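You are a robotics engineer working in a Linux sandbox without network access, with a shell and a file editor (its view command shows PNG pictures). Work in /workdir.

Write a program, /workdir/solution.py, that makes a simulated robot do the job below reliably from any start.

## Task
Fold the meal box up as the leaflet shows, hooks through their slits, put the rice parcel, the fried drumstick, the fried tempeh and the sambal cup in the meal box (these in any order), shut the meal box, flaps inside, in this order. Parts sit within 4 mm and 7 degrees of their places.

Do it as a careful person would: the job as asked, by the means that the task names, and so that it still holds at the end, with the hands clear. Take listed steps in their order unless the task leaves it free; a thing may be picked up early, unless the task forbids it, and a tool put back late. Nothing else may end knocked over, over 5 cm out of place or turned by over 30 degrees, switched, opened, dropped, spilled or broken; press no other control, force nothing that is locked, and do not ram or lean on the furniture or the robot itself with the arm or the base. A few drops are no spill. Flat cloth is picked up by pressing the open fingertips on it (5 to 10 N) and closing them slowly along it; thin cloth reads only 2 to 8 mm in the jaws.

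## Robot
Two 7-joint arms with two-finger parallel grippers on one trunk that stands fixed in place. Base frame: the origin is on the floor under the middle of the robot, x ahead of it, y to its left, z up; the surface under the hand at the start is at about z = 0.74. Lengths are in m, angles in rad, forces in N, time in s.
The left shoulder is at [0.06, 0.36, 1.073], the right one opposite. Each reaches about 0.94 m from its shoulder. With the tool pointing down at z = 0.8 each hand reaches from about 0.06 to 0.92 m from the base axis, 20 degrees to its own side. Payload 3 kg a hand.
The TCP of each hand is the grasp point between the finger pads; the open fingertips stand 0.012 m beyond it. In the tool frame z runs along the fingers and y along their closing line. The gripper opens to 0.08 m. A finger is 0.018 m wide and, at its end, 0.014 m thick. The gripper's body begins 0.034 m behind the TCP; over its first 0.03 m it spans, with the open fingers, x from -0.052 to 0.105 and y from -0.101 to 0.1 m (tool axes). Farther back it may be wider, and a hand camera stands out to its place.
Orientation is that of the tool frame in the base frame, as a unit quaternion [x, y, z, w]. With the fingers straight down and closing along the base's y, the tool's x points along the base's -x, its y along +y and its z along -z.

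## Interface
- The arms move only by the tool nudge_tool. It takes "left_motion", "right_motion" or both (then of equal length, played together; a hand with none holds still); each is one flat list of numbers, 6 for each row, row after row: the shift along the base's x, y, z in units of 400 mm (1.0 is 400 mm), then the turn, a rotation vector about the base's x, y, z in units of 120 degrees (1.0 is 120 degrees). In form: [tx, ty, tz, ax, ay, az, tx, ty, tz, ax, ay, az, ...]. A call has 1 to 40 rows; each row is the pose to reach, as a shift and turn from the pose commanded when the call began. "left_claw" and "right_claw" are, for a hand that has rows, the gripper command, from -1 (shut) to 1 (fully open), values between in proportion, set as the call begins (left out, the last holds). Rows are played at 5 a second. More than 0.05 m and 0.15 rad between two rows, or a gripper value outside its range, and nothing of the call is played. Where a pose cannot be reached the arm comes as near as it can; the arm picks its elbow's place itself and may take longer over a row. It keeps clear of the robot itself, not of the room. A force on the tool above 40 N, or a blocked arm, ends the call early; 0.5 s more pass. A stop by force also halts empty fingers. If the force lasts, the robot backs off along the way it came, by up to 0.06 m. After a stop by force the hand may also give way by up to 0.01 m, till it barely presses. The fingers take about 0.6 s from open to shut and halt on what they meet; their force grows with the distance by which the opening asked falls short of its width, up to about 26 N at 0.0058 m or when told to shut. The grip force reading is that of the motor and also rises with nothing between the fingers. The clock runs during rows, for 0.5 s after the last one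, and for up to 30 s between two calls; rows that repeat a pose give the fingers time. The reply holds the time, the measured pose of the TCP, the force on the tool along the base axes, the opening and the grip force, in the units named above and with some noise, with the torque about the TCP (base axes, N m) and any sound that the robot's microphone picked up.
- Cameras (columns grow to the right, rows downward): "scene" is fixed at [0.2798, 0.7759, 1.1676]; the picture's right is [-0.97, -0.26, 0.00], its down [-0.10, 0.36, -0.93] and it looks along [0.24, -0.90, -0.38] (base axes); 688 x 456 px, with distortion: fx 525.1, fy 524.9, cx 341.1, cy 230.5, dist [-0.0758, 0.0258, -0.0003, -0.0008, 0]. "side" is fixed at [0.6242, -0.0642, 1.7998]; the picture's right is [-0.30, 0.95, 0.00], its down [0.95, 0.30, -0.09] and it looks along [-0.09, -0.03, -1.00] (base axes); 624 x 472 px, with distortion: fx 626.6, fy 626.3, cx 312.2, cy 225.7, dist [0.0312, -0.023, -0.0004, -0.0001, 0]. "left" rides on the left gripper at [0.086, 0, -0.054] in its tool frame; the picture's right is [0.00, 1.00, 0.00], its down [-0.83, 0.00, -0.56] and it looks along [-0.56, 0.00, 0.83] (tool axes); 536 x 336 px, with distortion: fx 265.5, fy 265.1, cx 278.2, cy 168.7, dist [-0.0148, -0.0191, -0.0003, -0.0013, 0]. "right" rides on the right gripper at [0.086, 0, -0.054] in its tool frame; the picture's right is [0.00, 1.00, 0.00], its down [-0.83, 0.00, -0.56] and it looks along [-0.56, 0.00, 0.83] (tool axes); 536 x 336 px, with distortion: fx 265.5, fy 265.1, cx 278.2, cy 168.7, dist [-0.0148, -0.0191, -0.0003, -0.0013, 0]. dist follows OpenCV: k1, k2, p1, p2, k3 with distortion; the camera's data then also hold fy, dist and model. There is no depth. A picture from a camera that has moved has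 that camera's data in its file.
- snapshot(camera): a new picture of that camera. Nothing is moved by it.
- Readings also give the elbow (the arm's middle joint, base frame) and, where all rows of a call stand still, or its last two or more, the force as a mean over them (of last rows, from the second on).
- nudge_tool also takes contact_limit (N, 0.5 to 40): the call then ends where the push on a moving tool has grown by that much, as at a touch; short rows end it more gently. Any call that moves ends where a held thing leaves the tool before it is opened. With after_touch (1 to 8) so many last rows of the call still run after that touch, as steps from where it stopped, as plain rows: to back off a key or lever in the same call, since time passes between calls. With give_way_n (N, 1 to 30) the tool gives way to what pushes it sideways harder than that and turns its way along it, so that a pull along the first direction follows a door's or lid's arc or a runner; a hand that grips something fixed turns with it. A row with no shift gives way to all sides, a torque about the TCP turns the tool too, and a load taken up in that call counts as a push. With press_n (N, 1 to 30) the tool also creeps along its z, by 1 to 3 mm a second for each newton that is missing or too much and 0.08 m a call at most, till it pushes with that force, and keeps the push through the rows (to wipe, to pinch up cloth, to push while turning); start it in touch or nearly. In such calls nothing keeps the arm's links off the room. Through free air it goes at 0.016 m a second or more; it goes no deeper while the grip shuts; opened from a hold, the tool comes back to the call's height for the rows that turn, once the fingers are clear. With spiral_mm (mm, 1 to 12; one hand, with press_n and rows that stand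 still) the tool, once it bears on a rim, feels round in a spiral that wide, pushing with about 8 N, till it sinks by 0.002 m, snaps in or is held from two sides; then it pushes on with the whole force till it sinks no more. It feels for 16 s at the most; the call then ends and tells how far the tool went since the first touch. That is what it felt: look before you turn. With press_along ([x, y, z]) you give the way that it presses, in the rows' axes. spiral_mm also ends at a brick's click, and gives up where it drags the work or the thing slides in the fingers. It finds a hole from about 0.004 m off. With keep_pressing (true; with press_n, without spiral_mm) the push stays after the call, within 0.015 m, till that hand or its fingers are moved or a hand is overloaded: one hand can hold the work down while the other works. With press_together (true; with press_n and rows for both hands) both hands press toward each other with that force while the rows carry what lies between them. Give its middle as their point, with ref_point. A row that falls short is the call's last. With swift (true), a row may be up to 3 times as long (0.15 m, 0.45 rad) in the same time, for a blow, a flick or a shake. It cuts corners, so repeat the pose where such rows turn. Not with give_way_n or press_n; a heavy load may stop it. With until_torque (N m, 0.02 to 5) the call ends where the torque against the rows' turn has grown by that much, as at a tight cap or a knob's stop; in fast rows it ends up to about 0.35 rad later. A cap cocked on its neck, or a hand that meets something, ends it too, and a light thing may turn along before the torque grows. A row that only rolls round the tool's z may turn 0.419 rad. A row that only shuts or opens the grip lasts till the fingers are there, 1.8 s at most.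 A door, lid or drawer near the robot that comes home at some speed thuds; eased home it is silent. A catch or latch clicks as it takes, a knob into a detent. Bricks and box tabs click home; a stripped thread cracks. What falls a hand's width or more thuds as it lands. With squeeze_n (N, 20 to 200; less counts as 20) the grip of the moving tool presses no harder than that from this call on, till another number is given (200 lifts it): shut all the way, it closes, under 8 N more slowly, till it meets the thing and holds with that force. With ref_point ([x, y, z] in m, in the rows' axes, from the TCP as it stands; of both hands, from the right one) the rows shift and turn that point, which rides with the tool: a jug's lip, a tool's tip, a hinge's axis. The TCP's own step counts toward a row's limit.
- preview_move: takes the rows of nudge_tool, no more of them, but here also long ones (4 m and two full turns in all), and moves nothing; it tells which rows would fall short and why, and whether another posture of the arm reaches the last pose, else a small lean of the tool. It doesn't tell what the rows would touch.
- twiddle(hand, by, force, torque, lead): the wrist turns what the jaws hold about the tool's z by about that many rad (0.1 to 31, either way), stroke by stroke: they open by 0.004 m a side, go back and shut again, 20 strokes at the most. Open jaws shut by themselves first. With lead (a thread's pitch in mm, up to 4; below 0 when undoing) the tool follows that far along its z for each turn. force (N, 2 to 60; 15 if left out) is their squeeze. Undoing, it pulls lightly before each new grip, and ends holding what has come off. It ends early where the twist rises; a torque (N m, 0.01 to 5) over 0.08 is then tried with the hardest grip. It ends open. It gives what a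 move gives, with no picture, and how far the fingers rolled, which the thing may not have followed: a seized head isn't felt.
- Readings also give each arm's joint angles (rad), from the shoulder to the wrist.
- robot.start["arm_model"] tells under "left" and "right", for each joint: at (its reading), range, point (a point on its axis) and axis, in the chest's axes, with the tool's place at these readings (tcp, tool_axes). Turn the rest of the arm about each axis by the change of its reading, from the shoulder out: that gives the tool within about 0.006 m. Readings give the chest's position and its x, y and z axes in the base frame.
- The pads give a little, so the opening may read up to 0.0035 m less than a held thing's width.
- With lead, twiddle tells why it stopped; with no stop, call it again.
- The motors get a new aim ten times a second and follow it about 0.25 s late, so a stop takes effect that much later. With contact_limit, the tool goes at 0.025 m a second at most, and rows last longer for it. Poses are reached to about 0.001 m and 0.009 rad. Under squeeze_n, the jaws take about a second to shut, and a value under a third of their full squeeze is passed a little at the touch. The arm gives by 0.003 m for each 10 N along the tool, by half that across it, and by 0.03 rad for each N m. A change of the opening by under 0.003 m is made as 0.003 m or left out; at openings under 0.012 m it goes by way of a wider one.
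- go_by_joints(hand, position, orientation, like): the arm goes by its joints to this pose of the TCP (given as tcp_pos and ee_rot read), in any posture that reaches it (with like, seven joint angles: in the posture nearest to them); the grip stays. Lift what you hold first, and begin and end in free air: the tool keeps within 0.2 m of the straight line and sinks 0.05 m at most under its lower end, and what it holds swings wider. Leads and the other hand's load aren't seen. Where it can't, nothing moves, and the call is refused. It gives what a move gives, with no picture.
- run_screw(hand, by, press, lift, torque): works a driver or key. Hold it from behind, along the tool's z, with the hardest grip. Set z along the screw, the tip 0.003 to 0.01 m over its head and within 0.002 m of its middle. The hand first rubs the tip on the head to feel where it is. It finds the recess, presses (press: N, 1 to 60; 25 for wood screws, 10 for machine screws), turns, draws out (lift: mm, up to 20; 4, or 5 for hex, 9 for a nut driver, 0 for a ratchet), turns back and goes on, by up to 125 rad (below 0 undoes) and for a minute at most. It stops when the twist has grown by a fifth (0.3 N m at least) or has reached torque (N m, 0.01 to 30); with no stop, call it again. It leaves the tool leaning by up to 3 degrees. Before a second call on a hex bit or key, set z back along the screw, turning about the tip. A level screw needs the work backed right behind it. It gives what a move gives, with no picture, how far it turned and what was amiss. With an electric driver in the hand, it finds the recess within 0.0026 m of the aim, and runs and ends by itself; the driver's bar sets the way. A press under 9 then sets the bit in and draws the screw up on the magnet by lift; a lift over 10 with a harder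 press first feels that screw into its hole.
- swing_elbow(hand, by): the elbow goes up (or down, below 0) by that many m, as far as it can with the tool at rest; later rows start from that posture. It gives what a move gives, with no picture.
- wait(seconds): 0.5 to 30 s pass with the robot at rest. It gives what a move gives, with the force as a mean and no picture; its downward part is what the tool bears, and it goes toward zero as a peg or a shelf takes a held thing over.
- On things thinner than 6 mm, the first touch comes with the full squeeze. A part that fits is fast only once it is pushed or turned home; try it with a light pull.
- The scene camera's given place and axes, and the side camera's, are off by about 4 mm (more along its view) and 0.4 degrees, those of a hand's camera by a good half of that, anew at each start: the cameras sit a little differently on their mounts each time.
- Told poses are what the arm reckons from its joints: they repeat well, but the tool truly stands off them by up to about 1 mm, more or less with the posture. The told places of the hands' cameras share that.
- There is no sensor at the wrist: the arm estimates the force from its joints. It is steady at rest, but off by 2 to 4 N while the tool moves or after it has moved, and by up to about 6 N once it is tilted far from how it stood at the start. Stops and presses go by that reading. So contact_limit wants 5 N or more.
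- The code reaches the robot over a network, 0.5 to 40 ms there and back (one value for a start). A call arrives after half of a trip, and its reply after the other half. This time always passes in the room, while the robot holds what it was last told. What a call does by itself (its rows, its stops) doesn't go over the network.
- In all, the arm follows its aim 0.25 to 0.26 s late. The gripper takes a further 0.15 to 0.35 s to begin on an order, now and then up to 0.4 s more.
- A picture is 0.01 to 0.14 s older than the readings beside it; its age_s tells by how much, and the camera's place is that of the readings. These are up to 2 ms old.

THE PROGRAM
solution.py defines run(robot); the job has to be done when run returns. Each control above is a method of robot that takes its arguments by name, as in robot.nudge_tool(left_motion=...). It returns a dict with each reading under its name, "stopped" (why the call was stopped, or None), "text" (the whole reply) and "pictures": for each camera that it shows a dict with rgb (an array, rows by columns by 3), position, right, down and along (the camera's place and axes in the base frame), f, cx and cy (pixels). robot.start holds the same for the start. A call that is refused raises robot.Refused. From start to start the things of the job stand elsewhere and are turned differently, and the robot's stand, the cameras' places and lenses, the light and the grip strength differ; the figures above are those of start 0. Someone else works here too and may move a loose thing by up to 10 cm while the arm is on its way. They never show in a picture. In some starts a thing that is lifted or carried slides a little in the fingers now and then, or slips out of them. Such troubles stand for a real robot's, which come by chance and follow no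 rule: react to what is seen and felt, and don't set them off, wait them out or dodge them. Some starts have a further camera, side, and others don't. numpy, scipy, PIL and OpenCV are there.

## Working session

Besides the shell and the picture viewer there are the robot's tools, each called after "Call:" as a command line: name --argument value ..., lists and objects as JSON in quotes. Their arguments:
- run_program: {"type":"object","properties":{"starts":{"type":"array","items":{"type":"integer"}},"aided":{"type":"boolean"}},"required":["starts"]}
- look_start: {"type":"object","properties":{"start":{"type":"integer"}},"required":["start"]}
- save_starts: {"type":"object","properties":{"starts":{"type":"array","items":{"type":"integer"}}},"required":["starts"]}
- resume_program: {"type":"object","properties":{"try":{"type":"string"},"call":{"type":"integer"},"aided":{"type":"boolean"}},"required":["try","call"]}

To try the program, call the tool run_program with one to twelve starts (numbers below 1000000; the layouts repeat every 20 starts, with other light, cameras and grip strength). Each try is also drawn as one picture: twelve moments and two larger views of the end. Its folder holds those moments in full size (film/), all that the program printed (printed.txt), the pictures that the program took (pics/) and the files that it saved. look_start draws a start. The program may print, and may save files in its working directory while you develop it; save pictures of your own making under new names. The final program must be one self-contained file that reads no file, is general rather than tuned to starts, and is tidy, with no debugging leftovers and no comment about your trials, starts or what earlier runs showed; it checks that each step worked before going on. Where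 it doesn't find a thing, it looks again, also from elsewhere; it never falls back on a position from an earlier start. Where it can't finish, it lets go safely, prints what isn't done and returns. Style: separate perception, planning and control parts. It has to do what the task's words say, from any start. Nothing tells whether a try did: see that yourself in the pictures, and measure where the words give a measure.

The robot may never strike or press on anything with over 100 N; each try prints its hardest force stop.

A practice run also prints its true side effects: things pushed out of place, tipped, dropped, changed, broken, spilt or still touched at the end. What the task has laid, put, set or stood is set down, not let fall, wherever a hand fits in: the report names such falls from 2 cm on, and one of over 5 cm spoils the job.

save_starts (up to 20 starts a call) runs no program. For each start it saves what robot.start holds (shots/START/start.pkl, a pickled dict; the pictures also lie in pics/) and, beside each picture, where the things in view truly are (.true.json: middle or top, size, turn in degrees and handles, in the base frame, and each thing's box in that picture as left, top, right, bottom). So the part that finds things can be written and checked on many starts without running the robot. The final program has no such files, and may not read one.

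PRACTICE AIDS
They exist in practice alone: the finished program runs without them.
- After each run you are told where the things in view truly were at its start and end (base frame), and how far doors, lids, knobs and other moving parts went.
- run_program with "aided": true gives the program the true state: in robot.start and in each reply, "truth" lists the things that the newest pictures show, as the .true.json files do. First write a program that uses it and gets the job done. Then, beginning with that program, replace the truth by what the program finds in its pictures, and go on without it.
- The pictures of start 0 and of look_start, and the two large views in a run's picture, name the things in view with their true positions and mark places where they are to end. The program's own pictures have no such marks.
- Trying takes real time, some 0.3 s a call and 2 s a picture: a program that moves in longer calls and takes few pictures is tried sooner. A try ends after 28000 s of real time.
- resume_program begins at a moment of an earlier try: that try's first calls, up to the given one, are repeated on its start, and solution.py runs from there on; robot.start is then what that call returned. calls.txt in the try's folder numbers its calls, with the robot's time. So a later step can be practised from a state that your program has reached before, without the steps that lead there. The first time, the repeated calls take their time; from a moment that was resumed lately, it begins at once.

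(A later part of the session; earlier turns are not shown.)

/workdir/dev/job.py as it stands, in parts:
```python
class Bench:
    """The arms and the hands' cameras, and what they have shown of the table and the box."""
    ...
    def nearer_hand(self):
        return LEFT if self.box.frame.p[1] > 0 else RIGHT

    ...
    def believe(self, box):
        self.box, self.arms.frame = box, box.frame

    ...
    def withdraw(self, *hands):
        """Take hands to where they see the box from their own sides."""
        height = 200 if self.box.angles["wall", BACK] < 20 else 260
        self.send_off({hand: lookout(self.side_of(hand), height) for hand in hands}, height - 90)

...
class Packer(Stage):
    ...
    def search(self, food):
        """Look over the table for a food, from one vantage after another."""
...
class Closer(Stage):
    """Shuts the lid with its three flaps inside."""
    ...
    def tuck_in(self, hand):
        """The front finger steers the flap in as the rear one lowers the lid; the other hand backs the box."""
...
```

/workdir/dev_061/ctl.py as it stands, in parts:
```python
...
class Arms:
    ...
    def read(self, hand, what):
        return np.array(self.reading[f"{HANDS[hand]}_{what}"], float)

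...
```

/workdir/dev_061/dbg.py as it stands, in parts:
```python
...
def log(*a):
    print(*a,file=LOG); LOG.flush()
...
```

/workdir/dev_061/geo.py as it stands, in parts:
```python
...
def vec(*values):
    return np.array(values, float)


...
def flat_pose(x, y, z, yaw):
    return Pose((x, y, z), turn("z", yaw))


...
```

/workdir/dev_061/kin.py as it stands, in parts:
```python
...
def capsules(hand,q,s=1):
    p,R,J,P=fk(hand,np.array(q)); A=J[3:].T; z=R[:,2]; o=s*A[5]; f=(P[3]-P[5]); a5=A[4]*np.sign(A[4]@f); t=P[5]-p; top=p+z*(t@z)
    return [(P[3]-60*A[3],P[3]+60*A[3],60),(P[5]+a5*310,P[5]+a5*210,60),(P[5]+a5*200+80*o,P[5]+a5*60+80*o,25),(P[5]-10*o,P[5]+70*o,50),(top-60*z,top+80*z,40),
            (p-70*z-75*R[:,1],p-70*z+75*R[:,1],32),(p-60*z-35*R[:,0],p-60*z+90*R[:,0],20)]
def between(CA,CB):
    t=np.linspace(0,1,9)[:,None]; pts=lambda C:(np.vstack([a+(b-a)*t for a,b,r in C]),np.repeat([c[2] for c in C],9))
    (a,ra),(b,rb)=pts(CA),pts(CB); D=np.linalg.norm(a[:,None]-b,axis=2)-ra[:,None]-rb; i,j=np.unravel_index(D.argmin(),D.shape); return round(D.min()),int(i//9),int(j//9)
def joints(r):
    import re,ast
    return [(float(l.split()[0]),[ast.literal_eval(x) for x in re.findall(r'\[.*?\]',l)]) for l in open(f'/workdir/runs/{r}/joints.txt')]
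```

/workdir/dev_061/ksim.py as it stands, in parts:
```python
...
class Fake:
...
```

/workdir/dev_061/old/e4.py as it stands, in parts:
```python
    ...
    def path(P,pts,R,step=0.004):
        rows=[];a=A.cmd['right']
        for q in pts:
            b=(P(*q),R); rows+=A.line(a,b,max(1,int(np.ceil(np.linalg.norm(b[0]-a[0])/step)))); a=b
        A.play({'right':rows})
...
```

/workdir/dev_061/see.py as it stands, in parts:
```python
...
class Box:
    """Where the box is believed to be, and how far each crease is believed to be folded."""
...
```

```bash
cd /workdir; dev/S 12; grep -n "BRH" runs/068_start215/log.txt | cut -c1-200; grep -n -B3 -A3 "SHORT" runs/068_start215/log.txt | cut -c1-220
```

```text
22:02
# 068_start200
   26 END 839.5 LID=91 TF=86.6 RW=89.6 RWG=92.6 BW=88.9 BRT=89.6 BRH=92.4 FRT=89.6 FRH=94.5 LW=89.6 LWG=92.5 FW=89.7
   worst [(2.0, '104'), (1.8, '77'), (1.7, '81'), (1.6, '72')] amin (0.36, '86')
# 068_start202
   26 END 905.1 LID=90.2 TF=87.2 RW=89.6 RWG=92.6 BW=89.2 BRT=89.7 BRH=92.4 FRT=89.7 FRH=92.6 LW=89.6 LWG=92.9 FW=89
   worst [(2.2, '46'), (2.0, '42'), (2.0, '40'), (1.9, '76')] amin (0.42, '90')
# 068_start203
   26 END 824.1 LID=90.2 TF=87.4 RW=89.7 RWG=92.7 BW=88.9 BRT=89.7 BRH=92.7 FRT=89.6 FRH=92.5 LW=89.6 LWG=92.2 FW=89
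   worst [(2.2, '74'), (1.9, '71'), (1.8, '63'), (1.5, '99')] amin (0.43, '83')
# 068_start204
   26 END 885.8 LID=90.4 TF=87.1 RW=89.6 RWG=93 BW=88.8 BRT=89.7 BRH=92.4 FRT=89.6 FRH=92.4 LW=89.7 LWG=93.1 FW=89.7
   worst [(2.9, '61'), (2.8, '59'), (2.8, '57'), (2.5, '88')] amin (0.48, '88')
# 068_start206
   26 END 891.8 LID=91 TF=86.2 RW=89.6 RWG=93.1 BW=88.9 BRT=89.6 BRH=92.1 FRT=89.6 FRH=91.7 LW=89.9 LWG=92.9 FW=89.4
   worst [(1.6, '81'), (1.6, '106'), (1.5, '70'), (1.5, '59')] amin (0.46, '88')
# 068_start207
   26 END 851.7 LID=90.5 TF=87.5 RW=89.6 RWG=92.8 BW=89.4 BRT=89.6 BRH=92.8 FRT=89.6 FRH=92.2 LW=89.6 LWG=92.1 FW=89
   worst [(2.7, '77'), (2.5, '66'), (2.4, '81'), (2.4, '79')] amin (0.62, '86')
# 068_start208
   26 END 862.8 LID=91 TF=86.5 RW=89.7 RWG=92.5 BW=89.2 BRT=89.7 BRH=92.5 FRT=89.8 FRH=92.5 LW=89.6 LWG=93.8 FW=89.2
   worst [(2.5, '52'), (2.4, '58'), (2.3, '56'), (2.3, '54')] amin (0.52, '85')
# 068_start210
   5 == 5 fold the front right hook RETRY 199.5
   26 END 885.7 LID=89.1 TF=89.2 RW=89.6 RWG=94.3 BW=89.5 BRT=89.7 BRH=92.5 FRT=89.6 FRH=92.1 LW=89.6 LWG=92.6 FW=89
   worst [(2.9, '60'), (2.9, '58'), (2.9, '56'), (2.3, '91')] amin (0.42, '91')
# 068_start212
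   26 END 845.8 LID=91.7 TF=86 RW=89.9 RWG=92.7 BW=89.1 BRT=89.7 BRH=92.6 FRT=89.6 FRH=92.7 LW=89.6 LWG=92.2 FW=89.5
   worst [(2.0, '33'), (1.9, '32'), (1.9, '29'), (1.8, '63')] amin (0.6, '86')
# 068_start213
   6 == 6 fold the back right hook RETRY 233.1
   26 END 894.1 LID=90.5 TF=87 RW=89.6 RWG=89.8 BW=88.9 BRT=89.7 BRH=93 FRT=89.6 FRH=92.1 LW=89.6 LWG=92.4 FW=89.6 B
   worst [(2.5, '62'), (2.5, '60'), (2.5, '58'), (2.5, '56')] amin (0.52, '87')
# 068_start215
   26    !! left hand out of reach, approached as far as the arm can: row 4 (row 4: the arm would meet the other arm
   26 SHORT [(1, array([-18.8, -18.9,  93.1]), array([-18.6, -44.8, 118. ]), [0.38, 0.658, 0.45, 1.787, -0.112, 0.74
   26 SETBACK an arm fell short of its pose
   26    !! left hand out of reach, approached as far as the arm can: row 1 (row 1: the arm would meet the other arm
   26 SHORT [(1, array([-25.6, -38.4, 260. ]), array([-20. , -44.4, 124.2]), [0.375, 0.646, 0.454, 1.791, -0.108, 0.
   26 == 26 shut the lid with its flaps inside RETRY 915.8
   26    !! left hand out of reach, approached as far as the arm can: row 4 (row 4: the arm would meet the other arm
   26 SHORT [(1, array([-18.8, -18.9,  93.1]), array([-18.5, -45.3, 117.5]), [0.394, 0.653, 0.436, 1.796, -0.101, 0.
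   26 SETBACK an arm fell short of its pose
   26    !! left hand out of reach, approached as far as the arm can: row 1 (row 1: the arm would meet the other arm
   26 SHORT [(1, array([-25.7, -39. , 260. ]), array([-18.5, -45.2, 117.8]), [0.394, 0.651, 0.436, 1.796, -0.103, 0.
   26 == 26 shut the lid with its flaps inside RETRY 961.8
   26 END 997.3 LID=91.4 TF=85.9 RW=89.6 RWG=92.6 BW=88.9 BRT=89.5 BRH=82.7 FRT=89.4 FRH=92.4 LW=89.7 LWG=92.4 FW=89
   worst [(1.6, '83'), (1.2, '48'), (1.2, '33'), (1.1, '36')] amin (0.33, '106')
# 068_start219
   26 END 897.4 LID=90.5 TF=87.4 RW=89.6 RWG=92.9 BW=89.3 BRT=89.7 BRH=92.3 FRT=89.5 FRH=92.5 LW=89.6 LWG=93.1 FW=89
   worst [(4.7, '77'), (4.6, '66'), (4.2, '86'), (4.2, '55')] amin (0.42, '89')
53:hook 314.6 l[-0.2 -0.5  1.2] F[ 2. -1.  2.] | [ 0. -1.  1.] -0 t0 BRH=172
54:LOOK29 320.9 l [ 536.6 -145.3] 92.2 a0.78 err[-0.3  0.4] -0.0 BRH=89/94
57:met 21.9 330.6 l[ 1.4 -0.2 -0.9] F[ 4.  1. -2.] | [ 0. -1.  1.] -0 t0 BRH=92.7 RWG=-3.4
61:caught up 0.9 aim 0.9 du -1.1 343.5 l[ 2.9 -0.1 -0.4] F[7. 3. 2.] | [ 0. -1.  1.] -0 t0 BRH=120.2 LID=-1.4 RWG=31.7
62:prised 345.6 l[1.7 0.  3.2] F[9. 3. 9.] | [ 0. -1.  1.] -0 t0 BRH=82.5 BRT=55.8
259:END 997.3 LID=91.4 TF=85.9 RW=89.6 RWG=92.6 BW=88.9 BRT=89.5 BRH=82.7 FRT=89.4 FRH=92.4 LW=89.7 LWG=92.4 FW=89.4 BLT=89.6 BLH=92.6 FLT=89.4 FLH=92.6
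228-tuck 56.0 876.9 l[-0.2 -0.5 -0. ] F[-1.  2. -1.] | [-1.  0.  1.] 1 t0 LID=61.5
229-backed 882.2 r[-0.4 -0.7  0.4] F[-0.  1. -2.] | [-1. -1.  1.] 1 t0 
230-   !! left hand out of reach, approached as far as the arm can: row 4 (row 4: the arm would meet the other arm; short by 0.006 m and 0.0 rad)
231:SHORT [(1, array([-18.8, -18.9,  93.1]), array([-18.6, -44.8, 118. ]), [0.38, 0.658, 0.45, 1.787, -0.112, 0.747, -0.723])]
232-SETBACK an arm fell short of its pose
233-   !! left hand out of reach, approached as far as the arm can: row 1 (row 1: the arm would meet the other arm; short by 0.006 m and 0.0 rad)
234:SHORT [(1, array([-25.6, -38.4, 260. ]), array([-20. , -44.4, 124.2]), [0.375, 0.646, 0.454, 1.791, -0.108, 0.756, -0.724])]
235-LOOK106 903.9 lr [ 551.9 -142.5] -89.4 a0.33 err[ 0.5 -1.1] -0.0 LID=91/34 TF=-8/33
236-LOOK108 915.8 lr [ 553.3 -142.4] -89.6 a0.55 err[0.4 0.3] -0.2 LID=34/34 TF=32/33 BRT=87/90 FRT=86/90 BLT=89/90 FLT=87/90
237-== 26 shut the lid with its flaps inside RETRY 915.8
238-tuck 56.0 922.1 l[-0.2 -0.3  0.2] F[-1.  0. -0.] | [-0. -0.  1.] 1 t0 
239-backed 927.4 r[-0.5 -0.3  0.1] F[-2.  1. -2.] | [-0. -0.  1.] 1 t0 
240-   !! left hand out of reach, approached as far as the arm can: row 4 (row 4: the arm would meet the other arm; short by 0.006 m and 0.0 rad)
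241:SHORT [(1, array([-18.8, -18.9,  93.1]), array([-18.5, -45.3, 117.5]), [0.394, 0.653, 0.436, 1.796, -0.101, 0.737, -0.733])]
242-SETBACK an arm fell short of its pose
243-   !! left hand out of reach, approached as far as the arm can: row 1 (row 1: the arm would meet the other arm; short by 0.013 m and 0.0 rad)
244:SHORT [(1, array([-25.7, -39. , 260. ]), array([-18.5, -45.2, 117.8]), [0.394, 0.651, 0.436, 1.796, -0.103, 0.737, -0.731])]
245-LOOK110 950.0 lr [ 552.2 -142.8] -89.4 a0.34 err[ 0.8 -0.8] -0.0 LID=92/35 TF=-9/33
246-LOOK112 961.8 lr [ 553.2 -142.5] -89.6 a0.53 err[0.5 0.2] -0.2 LID=34/35 TF=32/33 BRT=87/90 FRT=86/90 BLT=89/90 FLT=87/90
247-== 26 shut the lid with its flaps inside RETRY 961.8
```

```bash
cd /workdir && python3 - <<'E'
import glob,re
import numpy as np
rows=[]
for d in sorted(glob.glob('runs/06[018]_*')):
    L=open(d+'/log.txt').read().split('\n'); S={}; task=''; cur=None
    end=dict(re.findall(r'(\w+)=([-\d.]+)',[l for l in L if l.startswith('END')][0])) if any(l.startswith('END') for l in L) else {}
    for l in L:
        if l.startswith('=='): task=l
        if not l.startswith('LOOK'): S.update(re.findall(r'(\w+)=([-\d.]+)',l))
        if 'bend the back' in task:
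            h='BRH' if 'left' in task else 'BLH'
            if l.startswith('caught'): cur=re.search(r'up (\S+) aim (\S+) du (\S+).*?F\[(.*?)\]',l).groups()+(S.get(h),)
            if l.startswith('prised'):
                m=re.search(r'[lr]\[(.*?)\] F\[(.*?)\]',l); dv=np.array(m[1].split(),float); F=np.array(m[2].split(),float)
                rows.append((float(S.get(h)),d[5:],h,cur,dv.tolist(),round(np.linalg.norm(F),1),end.get(h),S.get(h[:2]+'T')))
rows.sort()
for r in rows[:14]+rows[-6:]: print(*r)
print(len(rows))
E
cat dev/kin.py; sed -n 1,81p dev/ksim.py | head -90
```

```text
82.5 068_start215 BRH ('0.9', '0.9', '-1.1', '7. 3. 2.', '120.2') [1.7, 0.0, 3.2] 13.1 82.7 55.8
87.9 061_start185 BLH ('0.3', '0.3', '-0.5', '-12.  -1.   0.', '127.8') [-0.1, -0.6, 0.2] 2.2 87.8 60
91.8 068_start204 BLH ('0.3', '0.3', '-0.1', '-14.   4.  -1.', '124.4') [-0.0, -0.0, -0.3] 3.7 91.6 60.1
92.2 061_start185 BRH ('1.2', '1.2', '-2.5', ' 8.  2. -1.', '149.6') [0.4, 0.2, -0.3] 2.0 92 58.2
92.2 061_start194 BRH ('0.5', '0.5', '-1.2', ' 6.  0. -0.', '149.6') [0.1, 0.2, -0.1] 1.4 92 59.2
92.3 061_start191 BRH ('1.0', '1.0', '-0.8', '13.  2.  1.', '117.2') [2.0, 0.6, 3.4] 16.4 92 56.2
92.3 061_start196 BRH ('0.6', '0.6', '-1.4', ' 9. -2.  2.', '146.8') [-0.3, -0.1, 0.2] 1.4 92.1 59.7
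92.4 060_start170 BRH ('0.3', '0.3', '-0.6', ' 8. -1.  1.', '148.1') [0.5, -0.7, -0.1] 2.4 92.2 59.5
92.4 060_start171 BLH ('0.5', '-0.1', '-0.8', '-10.   1.  -2.', '117.7') [-2.2, 0.5, 2.8] 12.7 92.2 54.8
92.4 061_start188 BLH ('0.6', '0.6', '0.2', '-11.  -0.   0.', '150.8') [0.3, 0.4, 0.5] 2.2 92.2 61.4
92.4 061_start189 BLH ('0.7', '0.7', '-1.4', '-8. -1.  2.', '158.1') [0.2, -0.0, 0.5] 1.4 92.1 60.1
92.4 061_start197 BRH ('1.0', '1.0', '-1.3', ' 6. -2. -2.', '154') [-0.4, 0.2, -0.1] 2.8 92.2 59.8
92.4 068_start203 BLH ('0.5', '0.5', '-2.1', '-10.  -1.   2.', '150.5') [0.0, 0.3, 0.2] 2.2 92.1 59.2
92.5 060_start171 BRH ('0.6', '0.6', '-1.6', ' 9. -2.  0.', '148.7') [1.1, -0.4, 3.9] 14.2 92.1 56.4
102.0 068_start200 BRH ('0.5', '0.5', '-2.1', ' 9. -0.  1.', '144.3') [2.3, -0.3, 3.7] 13.6 92.4 54
102.2 060_start160 BRH ('0.6', '0.6', '-1.7', ' 7. -2.  1.', '140.6') [2.2, -0.3, 3.6] 12.2 92.2 54.4
108.0 068_start203 BRH ('0.2', '0.2', '-1.4', '10.  2.  2.', '117') [2.0, 0.2, 3.5] 16.6 92.7 54.2
108.4 061_start181 BRH ('1.0', '1.0', '-1.2', '8. 2. 2.', '142.6') [2.3, 0.2, 3.1] 16.1 92.2 54.5
112.2 060_start169 BRH ('0.7', '0.7', '-1.5', '7. 1. 2.', '120.8') [2.6, 0.1, 3.0] 13.2 85.9 53.6
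114.7 061_start191 BLH ('0.5', '0.5', '-2.0', '-6. -0.  1.', '138.1') [-2.9, 0.4, 3.3] 18.1 92.5 52.7
70
import pickle,numpy as np
from scipy.spatial.transform import Rotation
AM=pickle.load(open('/workdir/shots/0/start.pkl','rb'))['arm_model']
def fk(hand,q):
    m=AM['left' if hand==1 else 'right']; R=np.eye(3); t=np.zeros(3); P=[];Ax=[]
    for p,a,d in zip(np.array(m['point']),np.array(m['axis']),q-np.array(m['at'])):
        P.append(R@p+t); Ax.append(R@a); r=Rotation.from_rotvec(a*d).as_matrix(); t=R@(p-r@p)+t; R=R@r
    tcp=R@m['tcp']+t; J=np.array([np.r_[np.cross(a,tcp-p),a] for p,a in zip(P,Ax)]).T
    return (tcp+(0,0,1.0731))*1000,R@np.array(m['tool_axes']).T,J,(np.array(P)+(0,0,1.0731))*1000
LIM=np.array(AM['left']['range'])
def ik(hand,pose,q,fix=None,n=60):
    q=np.array(q,float)
    for _ in range(n):
        p,R,J,P=fk(hand,q); e=np.r_[(pose.p-p)/1000,Rotation.from_matrix(pose.R@R.T).as_rotvec()]
        if np.abs(e).max()<1e-4: return q
        if fix is not None: J[:,fix]=0
        d=J.T@np.linalg.solve(J@J.T+1e-4*np.eye(6),e); q+=d*min(1,.3/np.abs(d).max())
    return None
def capsules(hand,q,s=1):
    p,R,J,P=fk(hand,np.array(q)); A=J[3:].T; z=R[:,2]; o=s*A[5]; f=(P[3]-P[5]); a5=A[4]*np.sign(A[4]@f); t=P[5]-p; top=p+z*(t@z)
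    return [(P[3]-60*A[3],P[3]+60*A[3],60),(P[5]+a5*310,P[5]+a5*210,60),(P[5]+a5*200+80*o,P[5]+a5*60+80*o,25),(P[5]-10*o,P[5]+70*o,50),(top-60*z,top+80*z,40),
            (p-70*z-75*R[:,1],p-70*z+75*R[:,1],32),(p-60*z-35*R[:,0],p-60*z+90*R[:,0],20)]
def between(CA,CB):
    t=np.linspace(0,1,9)[:,None]; pts=lambda C:(np.vstack([a+(b-a)*t for a,b,r in C]),np.repeat([c[2] for c in C],9))
    (a,ra),(b,rb)=pts(CA),pts(CB); D=np.linalg.norm(a[:,None]-b,axis=2)-ra[:,None]-rb; i,j=np.unravel_index(D.argmin(),D.shape); return round(D.min()),int(i//9),int(j//9)
def joints(r):
    import re,ast
    return [(float(l.split()[0]),[ast.literal_eval(x) for x in re.findall(r'\[.*?\]',l)]) for l in open(f'/workdir/runs/{r}/joints.txt')]
"""ksim.py [-v] [-b] layouts... : the whole flow with ideal vision and min-norm IK; reports kinematic trouble"""
import sys,os,json,numpy as np,collections
sys.path[:0]=['/workdir','/workdir/dev']; os.chdir('/workdir/tmp')
import solution as S, kin
from solution import Pose,vec,Rotation,HANDS,flat_pose,cv2,ndimage
from scipy.spatial import ConvexHull
LAY=json.load(open('/workdir/dev/layouts.json'))
def slab(rows): return np.array([(x,y,12-h) for h,x0,x1,y0,y1 in rows for x in(x0,x1) for y in(y0,y1)],float)
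BODY={k:ConvexHull(v).equations for k,v in dict(palm=slab([(45.5,-16,16,-95,95),(52,-19.5,19.5,-98,98),(60,-21,21,-101,101),(100,-29,29,-101,101),(115,-31,31,-85,85)]),
  bulge=slab([(57.5,-52.5,0,-16,16),(92,-52.5,0,-16,16)]),cam=slab([(59,84,94,-13,13),(76,70,107,-13,13),(92,78,100,-13,13)]),rod=slab([(66,78,86,-7,7),(80,10,86,-7,7),(100,10,30,-7,7)])).items()}
def fill(o):
    return np.array([(x,y,.75) for x in S.steps(o[:,0].min(),o[:,0].max(),7) for y in S.steps(o[:,1].min(),o[:,1].max(),7) if cv2.pointPolygonTest(o.astype('f4'),(x,y),True)>-.5])
PTS=[fill(p.outline) for p in S.PANELS.values()]; PN=np.concatenate([[i]*len(p) for i,p in enumerate(PTS)]); PTS=np.vstack(PTS)
class Fake:
    class Refused(Exception): pass
    def __init__(s):
        s.q={1:vec(0.197,-0.182,0.101,2.361,0.023,0.96,0.283),-1:vec(0.117,-0.415,0.131,2.52,0.061,1.033,0.206)}
        s.P={h:Pose(*kin.fk(h,s.q[h])[:2]) for h in HANDS}; s.gap={1:80,-1:80}; s.t=0; s.task=0; s.W={}; s.C={h:kin.capsules(h,s.q[h]) for h in HANDS}; s.B=None
        for p in s.P.values(): p.R=Rotation.from_matrix(p.R).as_matrix()
    def r(s):
        o=dict(time=round(s.t,1),text='time: 0\nheard: click',stopped=None)
        for h,n in HANDS.items(): o.update({n+'_tcp_pos':s.P[h].p/1000,n+'_ee_rot':Rotation.from_matrix(s.P[h].R).as_quat(),n+'_finger_gap':s.gap[h]/1000,n+'_joint angles':s.q[h].round(3).tolist(),n+'_elbow':[0,0,0],n+'_contact_force':[0,0,0],n+'_grasp_force':0})
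        return o
    def note(s,k,v,info=''):
        if v<s.W.get((s.task,k),(9e9,))[0]: s.W[s.task,k]=v,f'{info} t{s.t:.0f}'
    def wait(s,seconds): s.t+=seconds; return s.r()
    def go_by_joints(s,hand,like,position,orientation):
        h=1 if hand=='left' else -1; s.P[h]=Pose(1000*vec(*position),Rotation.from_quat(orientation).as_matrix()); q=kin.ik(h,s.P[h],like); s.q[h]=s.q[h] if q is None else q; s.C[h]=kin.capsules(h,s.q[h]); s.t+=2; return s.r()
    def nudge_tool(s,**a):
        rows={h:np.reshape(a[n+'_motion'],(-1,6)) for h,n in HANDS.items() if n+'_motion' in a}; P0=dict(s.P)
        for h in rows: s.gap[h]=40*(a.get(HANDS[h]+'_claw',s.gap[h]/40-1)+1)
        for i in range(len(next(iter(rows.values())))):
            s.t+=.2
            for h,r in rows.items():
                n=HANDS[h][0]; was=s.P[h]; P=s.P[h]=Pose(P0[h].p+400*r[i,:3],Rotation.from_rotvec(r[i,3:]*np.radians(120)).as_matrix()@P0[h].R)
                q=kin.ik(h,P,s.q[h])
                if q is None: s.note(n+'reach',-1,P.p.round()); continue
                d=np.abs(q-s.q[h]); s.note(n+'jump',.65-d.max(),f'q{d.argmax()+1}'); s.q[h]=q
                m=np.minimum(q-kin.LIM[:,0],kin.LIM[:,1]-q); s.note(n+'lim',m.min()-.12,f'q{m.argmin()+1}={q[m.argmin()]:.2f}')
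                s.C[h]=kin.capsules(h,q); el=(s.C[h][0][0]+s.C[h][0][1])/2; s.note(n+'elbow',np.hypot(*el[:2])-170,el.round())
                if '-b' in sys.argv and s.B and P.p[2]<740+230:
                    W=s.B.box.place(PN,PTS); L=P.inverse().apply(W); at=s.B.box.frame.inverse().apply(P.p).round()
                    D={k:(L@E[:,:3].T+E[:,3]).max(1) for k,E in BODY.items()}
                    if np.linalg.norm(P.p-was.p)>22: D['fing']=np.max([np.abs(L[:,0])-10,np.abs(np.abs(L[:,1])-s.gap[h]/2-10)-10,np.abs(L[:,2]+11)-23],0)-3
                    for k in(2,3,4):
                        p0,p1,rr=s.C[h][k]; t=np.clip((W-p0)@(p1-p0)/np.sum((p1-p0)**2),0,1); D[f'link{k+3}']=np.linalg.norm(W-p0-t[:,None]*(p1-p0),axis=1)-rr
                    for k,d in D.items(): s.note(n+k,d.min()-.5,f'{S.TN.get(list(S.PANELS)[PN[d.argmin()]])}{at}')
            d=kin.between(s.C[1],s.C[-1]); s.note('arms',d[0]-(8 if d[1]==d[2]>=5 else 25),d)
        s.t+=.5; return s.r()
def simulate(k,shift=(0,0,0)):
    L=LAY[str(k)]; f=Fake(); xy=lambda n:1000*vec(*L[n]['centre'][:2]); S.ALL.clear()
    T=Table0.__new__(Table0); T.edge=int(50*round((L['edge']-345)/50)+340); taken=np.zeros((400,800),np.uint8); taken[S.MAP_X>T.edge+315]=1
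    for a,b,w in((S.RICE,S.CUP,65),(S.DRUMSTICK,S.TEMPEH,70)):
        c=flat_pose(*(.6*xy(a.name)+.4*xy(b.name)),0,S.heading(xy(b.name)-xy(a.name))).apply([(*p,0) for p in S.rectangle(-100,100,-w,w)])
        cv2.fillConvexPoly(taken,((c[:,1::-1]-(-800,200))/2).astype(np.int32),1)
    T.room=2*(ndimage.distance_transform_edt(1-taken)-ndimage.distance_transform_edt(taken)); S.Table=lambda v:T
    first=[flat_pose(*xy('meal box'),740,L['meal box']['yaw'])]
    S.locate_box=lambda v,b,*a,**k:S.Box(first.pop(),b.angles) if first else b
    S.folding_place=lambda t:(lambda p:flat_pose(*(p.p+(*shift[:2],0)),p.yaw+shift[2]))(fp0(t))
    class Finder:
        def __init__(s,view,food): s.food=food
        def find(s,allowed): t=L[s.food.name]; return {flat_pose(*xy(s.food.name),744,t['yaw']+90*(s.food is S.TEMPEH)+180*(s.food is S.DRUMSTICK)):1} if allowed.sum()>9000 else {}
    S.FoodFinder=Finder; where={}
    def tt(task,B,attempt): f.task=S.ALL.index(task); f.B=B; where[f.task]=B.box.frame.p[:2].round(),attempt+1
    S.trace_task=tt; S.run(f)
    print(f'L{k} e{T.edge} at {where.get(2,[0])[0]} slides {where.get(1,(0,0))[1]} t{f.t:.0f}')
    for t in sorted({t for t,_ in f.W}):
        bad=[f'{k} {v:.2f} {i}' for (tk,k),(v,i) in f.W.items() if tk==t and v<0]
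        if bad and (not ONLY or t in ONLY): print('   ',t,'; '.join(bad))
    return f
Table0,fp0=S.Table,S.folding_place; ONLY=[int(x) for a in sys.argv if a[:2]=='T=' for x in a[2:].split(',')]
for n in('trace_look','trace_view','trace_stock','trace_end','st','log','ferr'): setattr(S,n,lambda *a:None)
S.print=lambda *a,**k: None if k or 'is folded' in a[0] else print(*a)
S.Bench.view=lambda s,h:collections.namedtuple('V','hand')(h); S.fit_box=lambda v,b,*a,**k:b; S.agreement=lambda v,b:1
ce=S.Folder.catch_edge; S.Folder.catch_edge=lambda s,h,c:(s.arms.go(h,c.edge(c.length+4,3).at(100),c.edge(c.length-2,1).at(8)),c.length)[1]
S.Folder.loosen_wall=lambda s,h,c:(s.feel_card(h,c),s.prise(h,c,42),s.arms.go(h,c.edge(64,36).at(100)))
S.Packer.holds=lambda *a:True; S.Arms.pinch=lambda s,h:s.go(h,gap=0)
if __name__=='__main__':
    sh=[eval(a[2:]) for a in sys.argv if a[:2]=='S='] or [(0,0,0)]
    for k in [int(a) for a in sys.argv[1:] if a.isdigit()] or range(20):
        for s_ in sh: simulate(k,s_)
```

```bash
cd /workdir && grep -h "BRH" runs/060_start169/log.txt | cut -c1-150; python3 - <<'E'
import sys,glob,re; sys.path[:0]=['dev']
import kin, numpy as np
for d in sorted(glob.glob('runs/068_*')):
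    r=d[5:]; t0=[float(l.split()[-1]) for l in open(d+'/log.txt') if l.startswith('== 26')][0]
    J=[(t,j) for t,j in kin.joints(r) if t>t0]
    out=[]
    for t,j in J:
        out.append((kin.between(kin.capsules(1,j[0]),kin.capsules(-1,j[2])),t,round(j[0][2]-j[0][0],2),round(j[2][2]-j[2][0],2)))
    print(r,sorted(out)[:3])
    if '215' in r:
        for o,(t,j) in zip(out,J):
            if o[0][0]<40: print('   ',o,j[0],j[2])
E
```

```text
hook 264.5 l[-0.   0.4  1. ] F[ 0. -1.  3.] | [-1. -1.  1.] 0 t0 BRH=172
LOOK26 270.7 l [474.1  -2. ] 89.8 a0.82 err[0.  0.9] -0.2 BRH=90/93
met 22.5 280.6 l[ 2.   0.2 -0.5] F[7. 0. 2.] | [-1. -1.  1.] 0 t0 BRH=92.4 LID=0.1
caught up 0.7 aim 0.7 du -1.5 293.6 l[ 2.5  0.3 -0. ] F[7. 1. 2.] | [-0. -0.  1.] 0 t0 BRH=120.8 RWG=33.4
prised 295.7 l[2.6 0.1 3. ] F[ 7.  2. 11.] | [-0. -0.  1.] 0 t0 BRH=112.2 BRT=53.6
loose 296.9 l[-0.1  0.9 -0.3] F[-0. -1.  0.] | [-0. -0.  1.] 0 t0 BRH=92.5 BRT=22.9
tab 300.2 l[-0.2  0.1  0.4] F[1. 1. 1.] | [-0. -0.  1.] 0 t0 BRH=85.9 BRT=123.3
END 820.4 LID=90.2 TF=87 RW=90.8 RWG=94.5 BW=88.9 BRT=90.3 BRH=85.9 FRT=89.8 FRH=92.5 LW=89.7 LWG=94.4 FW=89.4 BLT=90 BLH=93 FLT=89.9 FLH=92.6
068_start200 [((14, 5, 5), 823.8, -0.05, 0.05), ((17, 5, 5), 825.0, -0.05, 0.05), ((20, 5, 5), 822.9, -0.26, 0.05)]
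068_start202 [((15, 5, 5), 889.1, 0.18, -0.06), ((17, 5, 5), 890.3, 0.18, -0.05), ((21, 5, 5), 888.2, 0.18, -0.16)]
068_start203 [((13, 5, 5), 808.1, -0.08, -0.02), ((16, 5, 5), 809.3, -0.08, 0.01), ((20, 5, 5), 806.7, -0.08, -0.25)]
068_start204 [((16, 5, 5), 870.0, -0.09, -0.16), ((20, 5, 5), 871.2, -0.09, -0.14), ((23, 5, 5), 868.2, -0.09, -0.36)]
068_start206 [((16, 5, 6), 876.0, -0.19, 0.28), ((18, 5, 6), 877.2, -0.17, 0.28), ((22, 5, 6), 874.2, -0.33, 0.28)]
068_start207 [((15, 5, 5), 835.0, -0.15, -0.01), ((18, 5, 5), 836.2, -0.12, -0.01), ((21, 5, 6), 834.1, -0.34, -0.01)]
068_start208 [((15, 5, 5), 846.6, 0.06, 0.01), ((18, 5, 5), 847.9, 0.06, 0.01), ((22, 5, 5), 844.4, 0.06, -0.13)]
068_start210 [((13, 5, 5), 869.9, -0.3, 0.26), ((15, 5, 5), 871.1, -0.29, 0.26), ((20, 5, 5), 868.5, -0.41, 0.26)]
068_start212 [((14, 5, 5), 828.9, 0.34, -0.24), ((17, 5, 5), 830.1, 0.34, -0.22), ((19, 5, 5), 828.0, 0.34, -0.35)]
068_start213 [((15, 5, 5), 878.1, -0.19, 0.42), ((16, 5, 6), 879.4, -0.18, 0.42), ((20, 5, 6), 876.7, -0.32, 0.42)]
068_start215 [((14, 5, 5), 981.5, -0.19, 0.59), ((17, 4, 2), 884.4, 0.07, 0.47), ((17, 4, 2), 928.7, 0.04, 0.44)]
    ((23, 4, 2), 882.2, 0.07, 0.47) [0.384, 0.63, 0.454, 1.822, -0.112, 0.731, -0.709] [-0.045, 0.909, 0.421, 1.477, -0.171, 1.353, -2.751]
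    ((18, 4, 2), 883.5, 0.07, 0.47) [0.38, 0.658, 0.45, 1.787, -0.112, 0.747, -0.723] [-0.045, 0.909, 0.421, 1.477, -0.171, 1.354, -2.752]
    ((17, 4, 2), 884.4, 0.07, 0.47) [0.382, 0.658, 0.45, 1.787, -0.112, 0.747, -0.723] [-0.045, 0.909, 0.421, 1.477, -0.171, 1.354, -2.752]
    ((19, 4, 2), 885.1, 0.08, 0.47) [0.375, 0.646, 0.454, 1.791, -0.108, 0.756, -0.724] [-0.045, 0.909, 0.421, 1.477, -0.171, 1.354, -2.752]
    ((18, 4, 2), 885.8, 0.08, 0.47) [0.377, 0.646, 0.454, 1.791, -0.108, 0.756, -0.724] [-0.045, 0.909, 0.421, 1.477, -0.171, 1.354, -2.752]
    ((27, 5, 5), 891.3, 0.21, 0.53) [0.312, 0.443, 0.518, 1.726, -0.024, 1.014, -0.75] [-0.052, 0.733, 0.48, 1.22, -0.112, 1.778, -2.744]
    ((22, 4, 2), 927.4, 0.04, 0.44) [0.398, 0.625, 0.44, 1.827, -0.103, 0.724, -0.719] [-0.031, 0.908, 0.405, 1.475, -0.159, 1.353, -2.758]
    ((17, 4, 2), 928.7, 0.04, 0.44) [0.394, 0.653, 0.436, 1.796, -0.101, 0.737, -0.733] [-0.031, 0.908, 0.405, 1.475, -0.159, 1.354, -2.758]
    ((17, 4, 2), 929.8, 0.04, 0.44) [0.394, 0.651, 0.436, 1.796, -0.103, 0.737, -0.731] [-0.031, 0.908, 0.405, 1.475, -0.159, 1.354, -2.758]
    ((17, 4, 2), 930.5, 0.04, 0.44) [0.394, 0.651, 0.436, 1.796, -0.103, 0.737, -0.731] [-0.031, 0.908, 0.405, 1.475, -0.159, 1.354, -2.758]
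    ((17, 4, 2), 931.2, 0.04, 0.44) [0.394, 0.651, 0.436, 1.796, -0.103, 0.737, -0.731] [-0.031, 0.908, 0.405, 1.475, -0.159, 1.354, -2.758]
    ((28, 4, 2), 937.0, 0.17, 0.5) [0.328, 0.433, 0.503, 1.735, -0.017, 1.005, -0.759] [-0.04, 0.73, 0.464, 1.218, -0.101, 1.778, -2.745]
    ((29, 4, 2), 975.0, 0.03, 0.59) [0.403, 0.625, 0.435, 1.824, -0.101, 0.728, -0.717] [-0.099, 0.932, 0.492, 1.473, -0.23, 1.363, -2.717]
    ((31, 5, 5), 978.1, -0.37, 0.59) [0.583, 0.646, 0.213, 1.873, -0.368, 0.431, -0.52] [-0.099, 0.932, 0.492, 1.471, -0.229, 1.363, -2.714]
    ((32, 5, 6), 979.2, -0.47, 0.59) [0.63, 0.651, 0.164, 1.906, -0.415, 0.361, -0.459] [-0.099, 0.932, 0.492, 1.473, -0.23, 1.363, -2.717]
    ((22, 5, 5), 980.6, -0.3, 0.59) [0.55, 0.677, 0.253, 1.864, -0.335, 0.445, -0.552] [-0.099, 0.932, 0.492, 1.473, -0.229, 1.363, -2.717]
    ((14, 5, 5), 981.5, -0.19, 0.59) [0.501, 0.7, 0.307, 1.833, -0.281, 0.508, -0.607] [-0.099, 0.932, 0.492, 1.473, -0.23, 1.363, -2.717]
    ((17, 5, 5), 982.7, -0.18, 0.59) [0.497, 0.695, 0.314, 1.845, -0.276, 0.506, -0.607] [-0.099, 0.932, 0.492, 1.473, -0.23, 1.363, -2.717]
068_start219 [((16, 5, 5), 880.6, -0.07, 0.12), ((18, 5, 5), 881.9, -0.05, 0.12), ((22, 5, 5), 879.7, -0.19, 0.12)]
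```

```bash
cd /workdir && cat > tmp/k9.py <<'E'
import sys; sys.path[:0]=['/workdir/dev']
from ksim import *
def trial(x,y,sb,st_):
    f=Fake(); B=S.Bench(f); B.look=lambda *a,**k:None
    ang={k:90 for k in S.PANELS}; ang.update(lid=33,tuck=33)
    for k in ang:
        if k=='floor': ang[k]=0
    B.believe(S.Box(flat_pose(x,y,740,-90),ang)); B.withdraw(1,-1); hand=-B.nearer_hand()
    for h,s in((hand,st_),(-hand,sb)):
        for _ in range(12):
            q=f.q[h]; lack=s-(q[2]-q[0]); r=kin.ik(h,f.P[h],q+0.4*lack*vec(-1,0,1,0,0,0,0))
            if r is not None: f.q[h]=r
        f.C[h]=kin.capsules(h,f.q[h])
    f.W={}; best=[99]
    b0=kin.between
    def bt(A,Bc):
        d=min(b0(A[:5],Bc),b0(A,Bc[:5])); best[0]=min(best[0],d[0]); return d
    kin.between=bt
    S.Closer(B).tuck_in(hand); kin.between=b0
    bad=[f'{k[1]}{v[1].split()[0]}' for k,v in f.W.items() if v[0]<0 and k[1]!='arms']
    return f'{best[0]}{",".join(bad)}'
for x,y in((440,-10),(440,-140),(555,-10),(555,-80),(555,-150),(440,140),(555,10),(555,150)):
    print(x,y,' | '.join(' '.join(trial(x,y,sb,t) for t in(0,.3,.6)) for sb in(0,.4,.8,1.2,1.7)),flush=True)
E
python3 tmp/k9.py
```

```text
440 -10 25 25 25 | 28 27 27 | 31 31 31 | 35 35 35 | 40 40 40
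440 -140 -3 -3 -3 | 11 11 11 | 25 25 25 | 27 27 27 | 33 33 33
555 -10 23 23 23 | 28 28 28 | 31 31 31 | 33 33 33 | 36 36 36
555 -80 9 9 9 | 20 20 20 | 27 27 27 | 30 30 30 | 33 33 33
555 -150 -7 -7 -7 | 6 6 6 | 18 18 18 | 27 27 27 | 29 29 29
440 140 40 40 40 | 40 40 40 | 40 40 40 | 40 40 40 | 39 39 39
555 10 39 39 39 | 39 39 39 | 39 39 39 | 39 39 39 | 39 39 39
555 150 39 39 39 | 39 39 39 | 39 39 39 | 39 39 39 | 39 39 39
```

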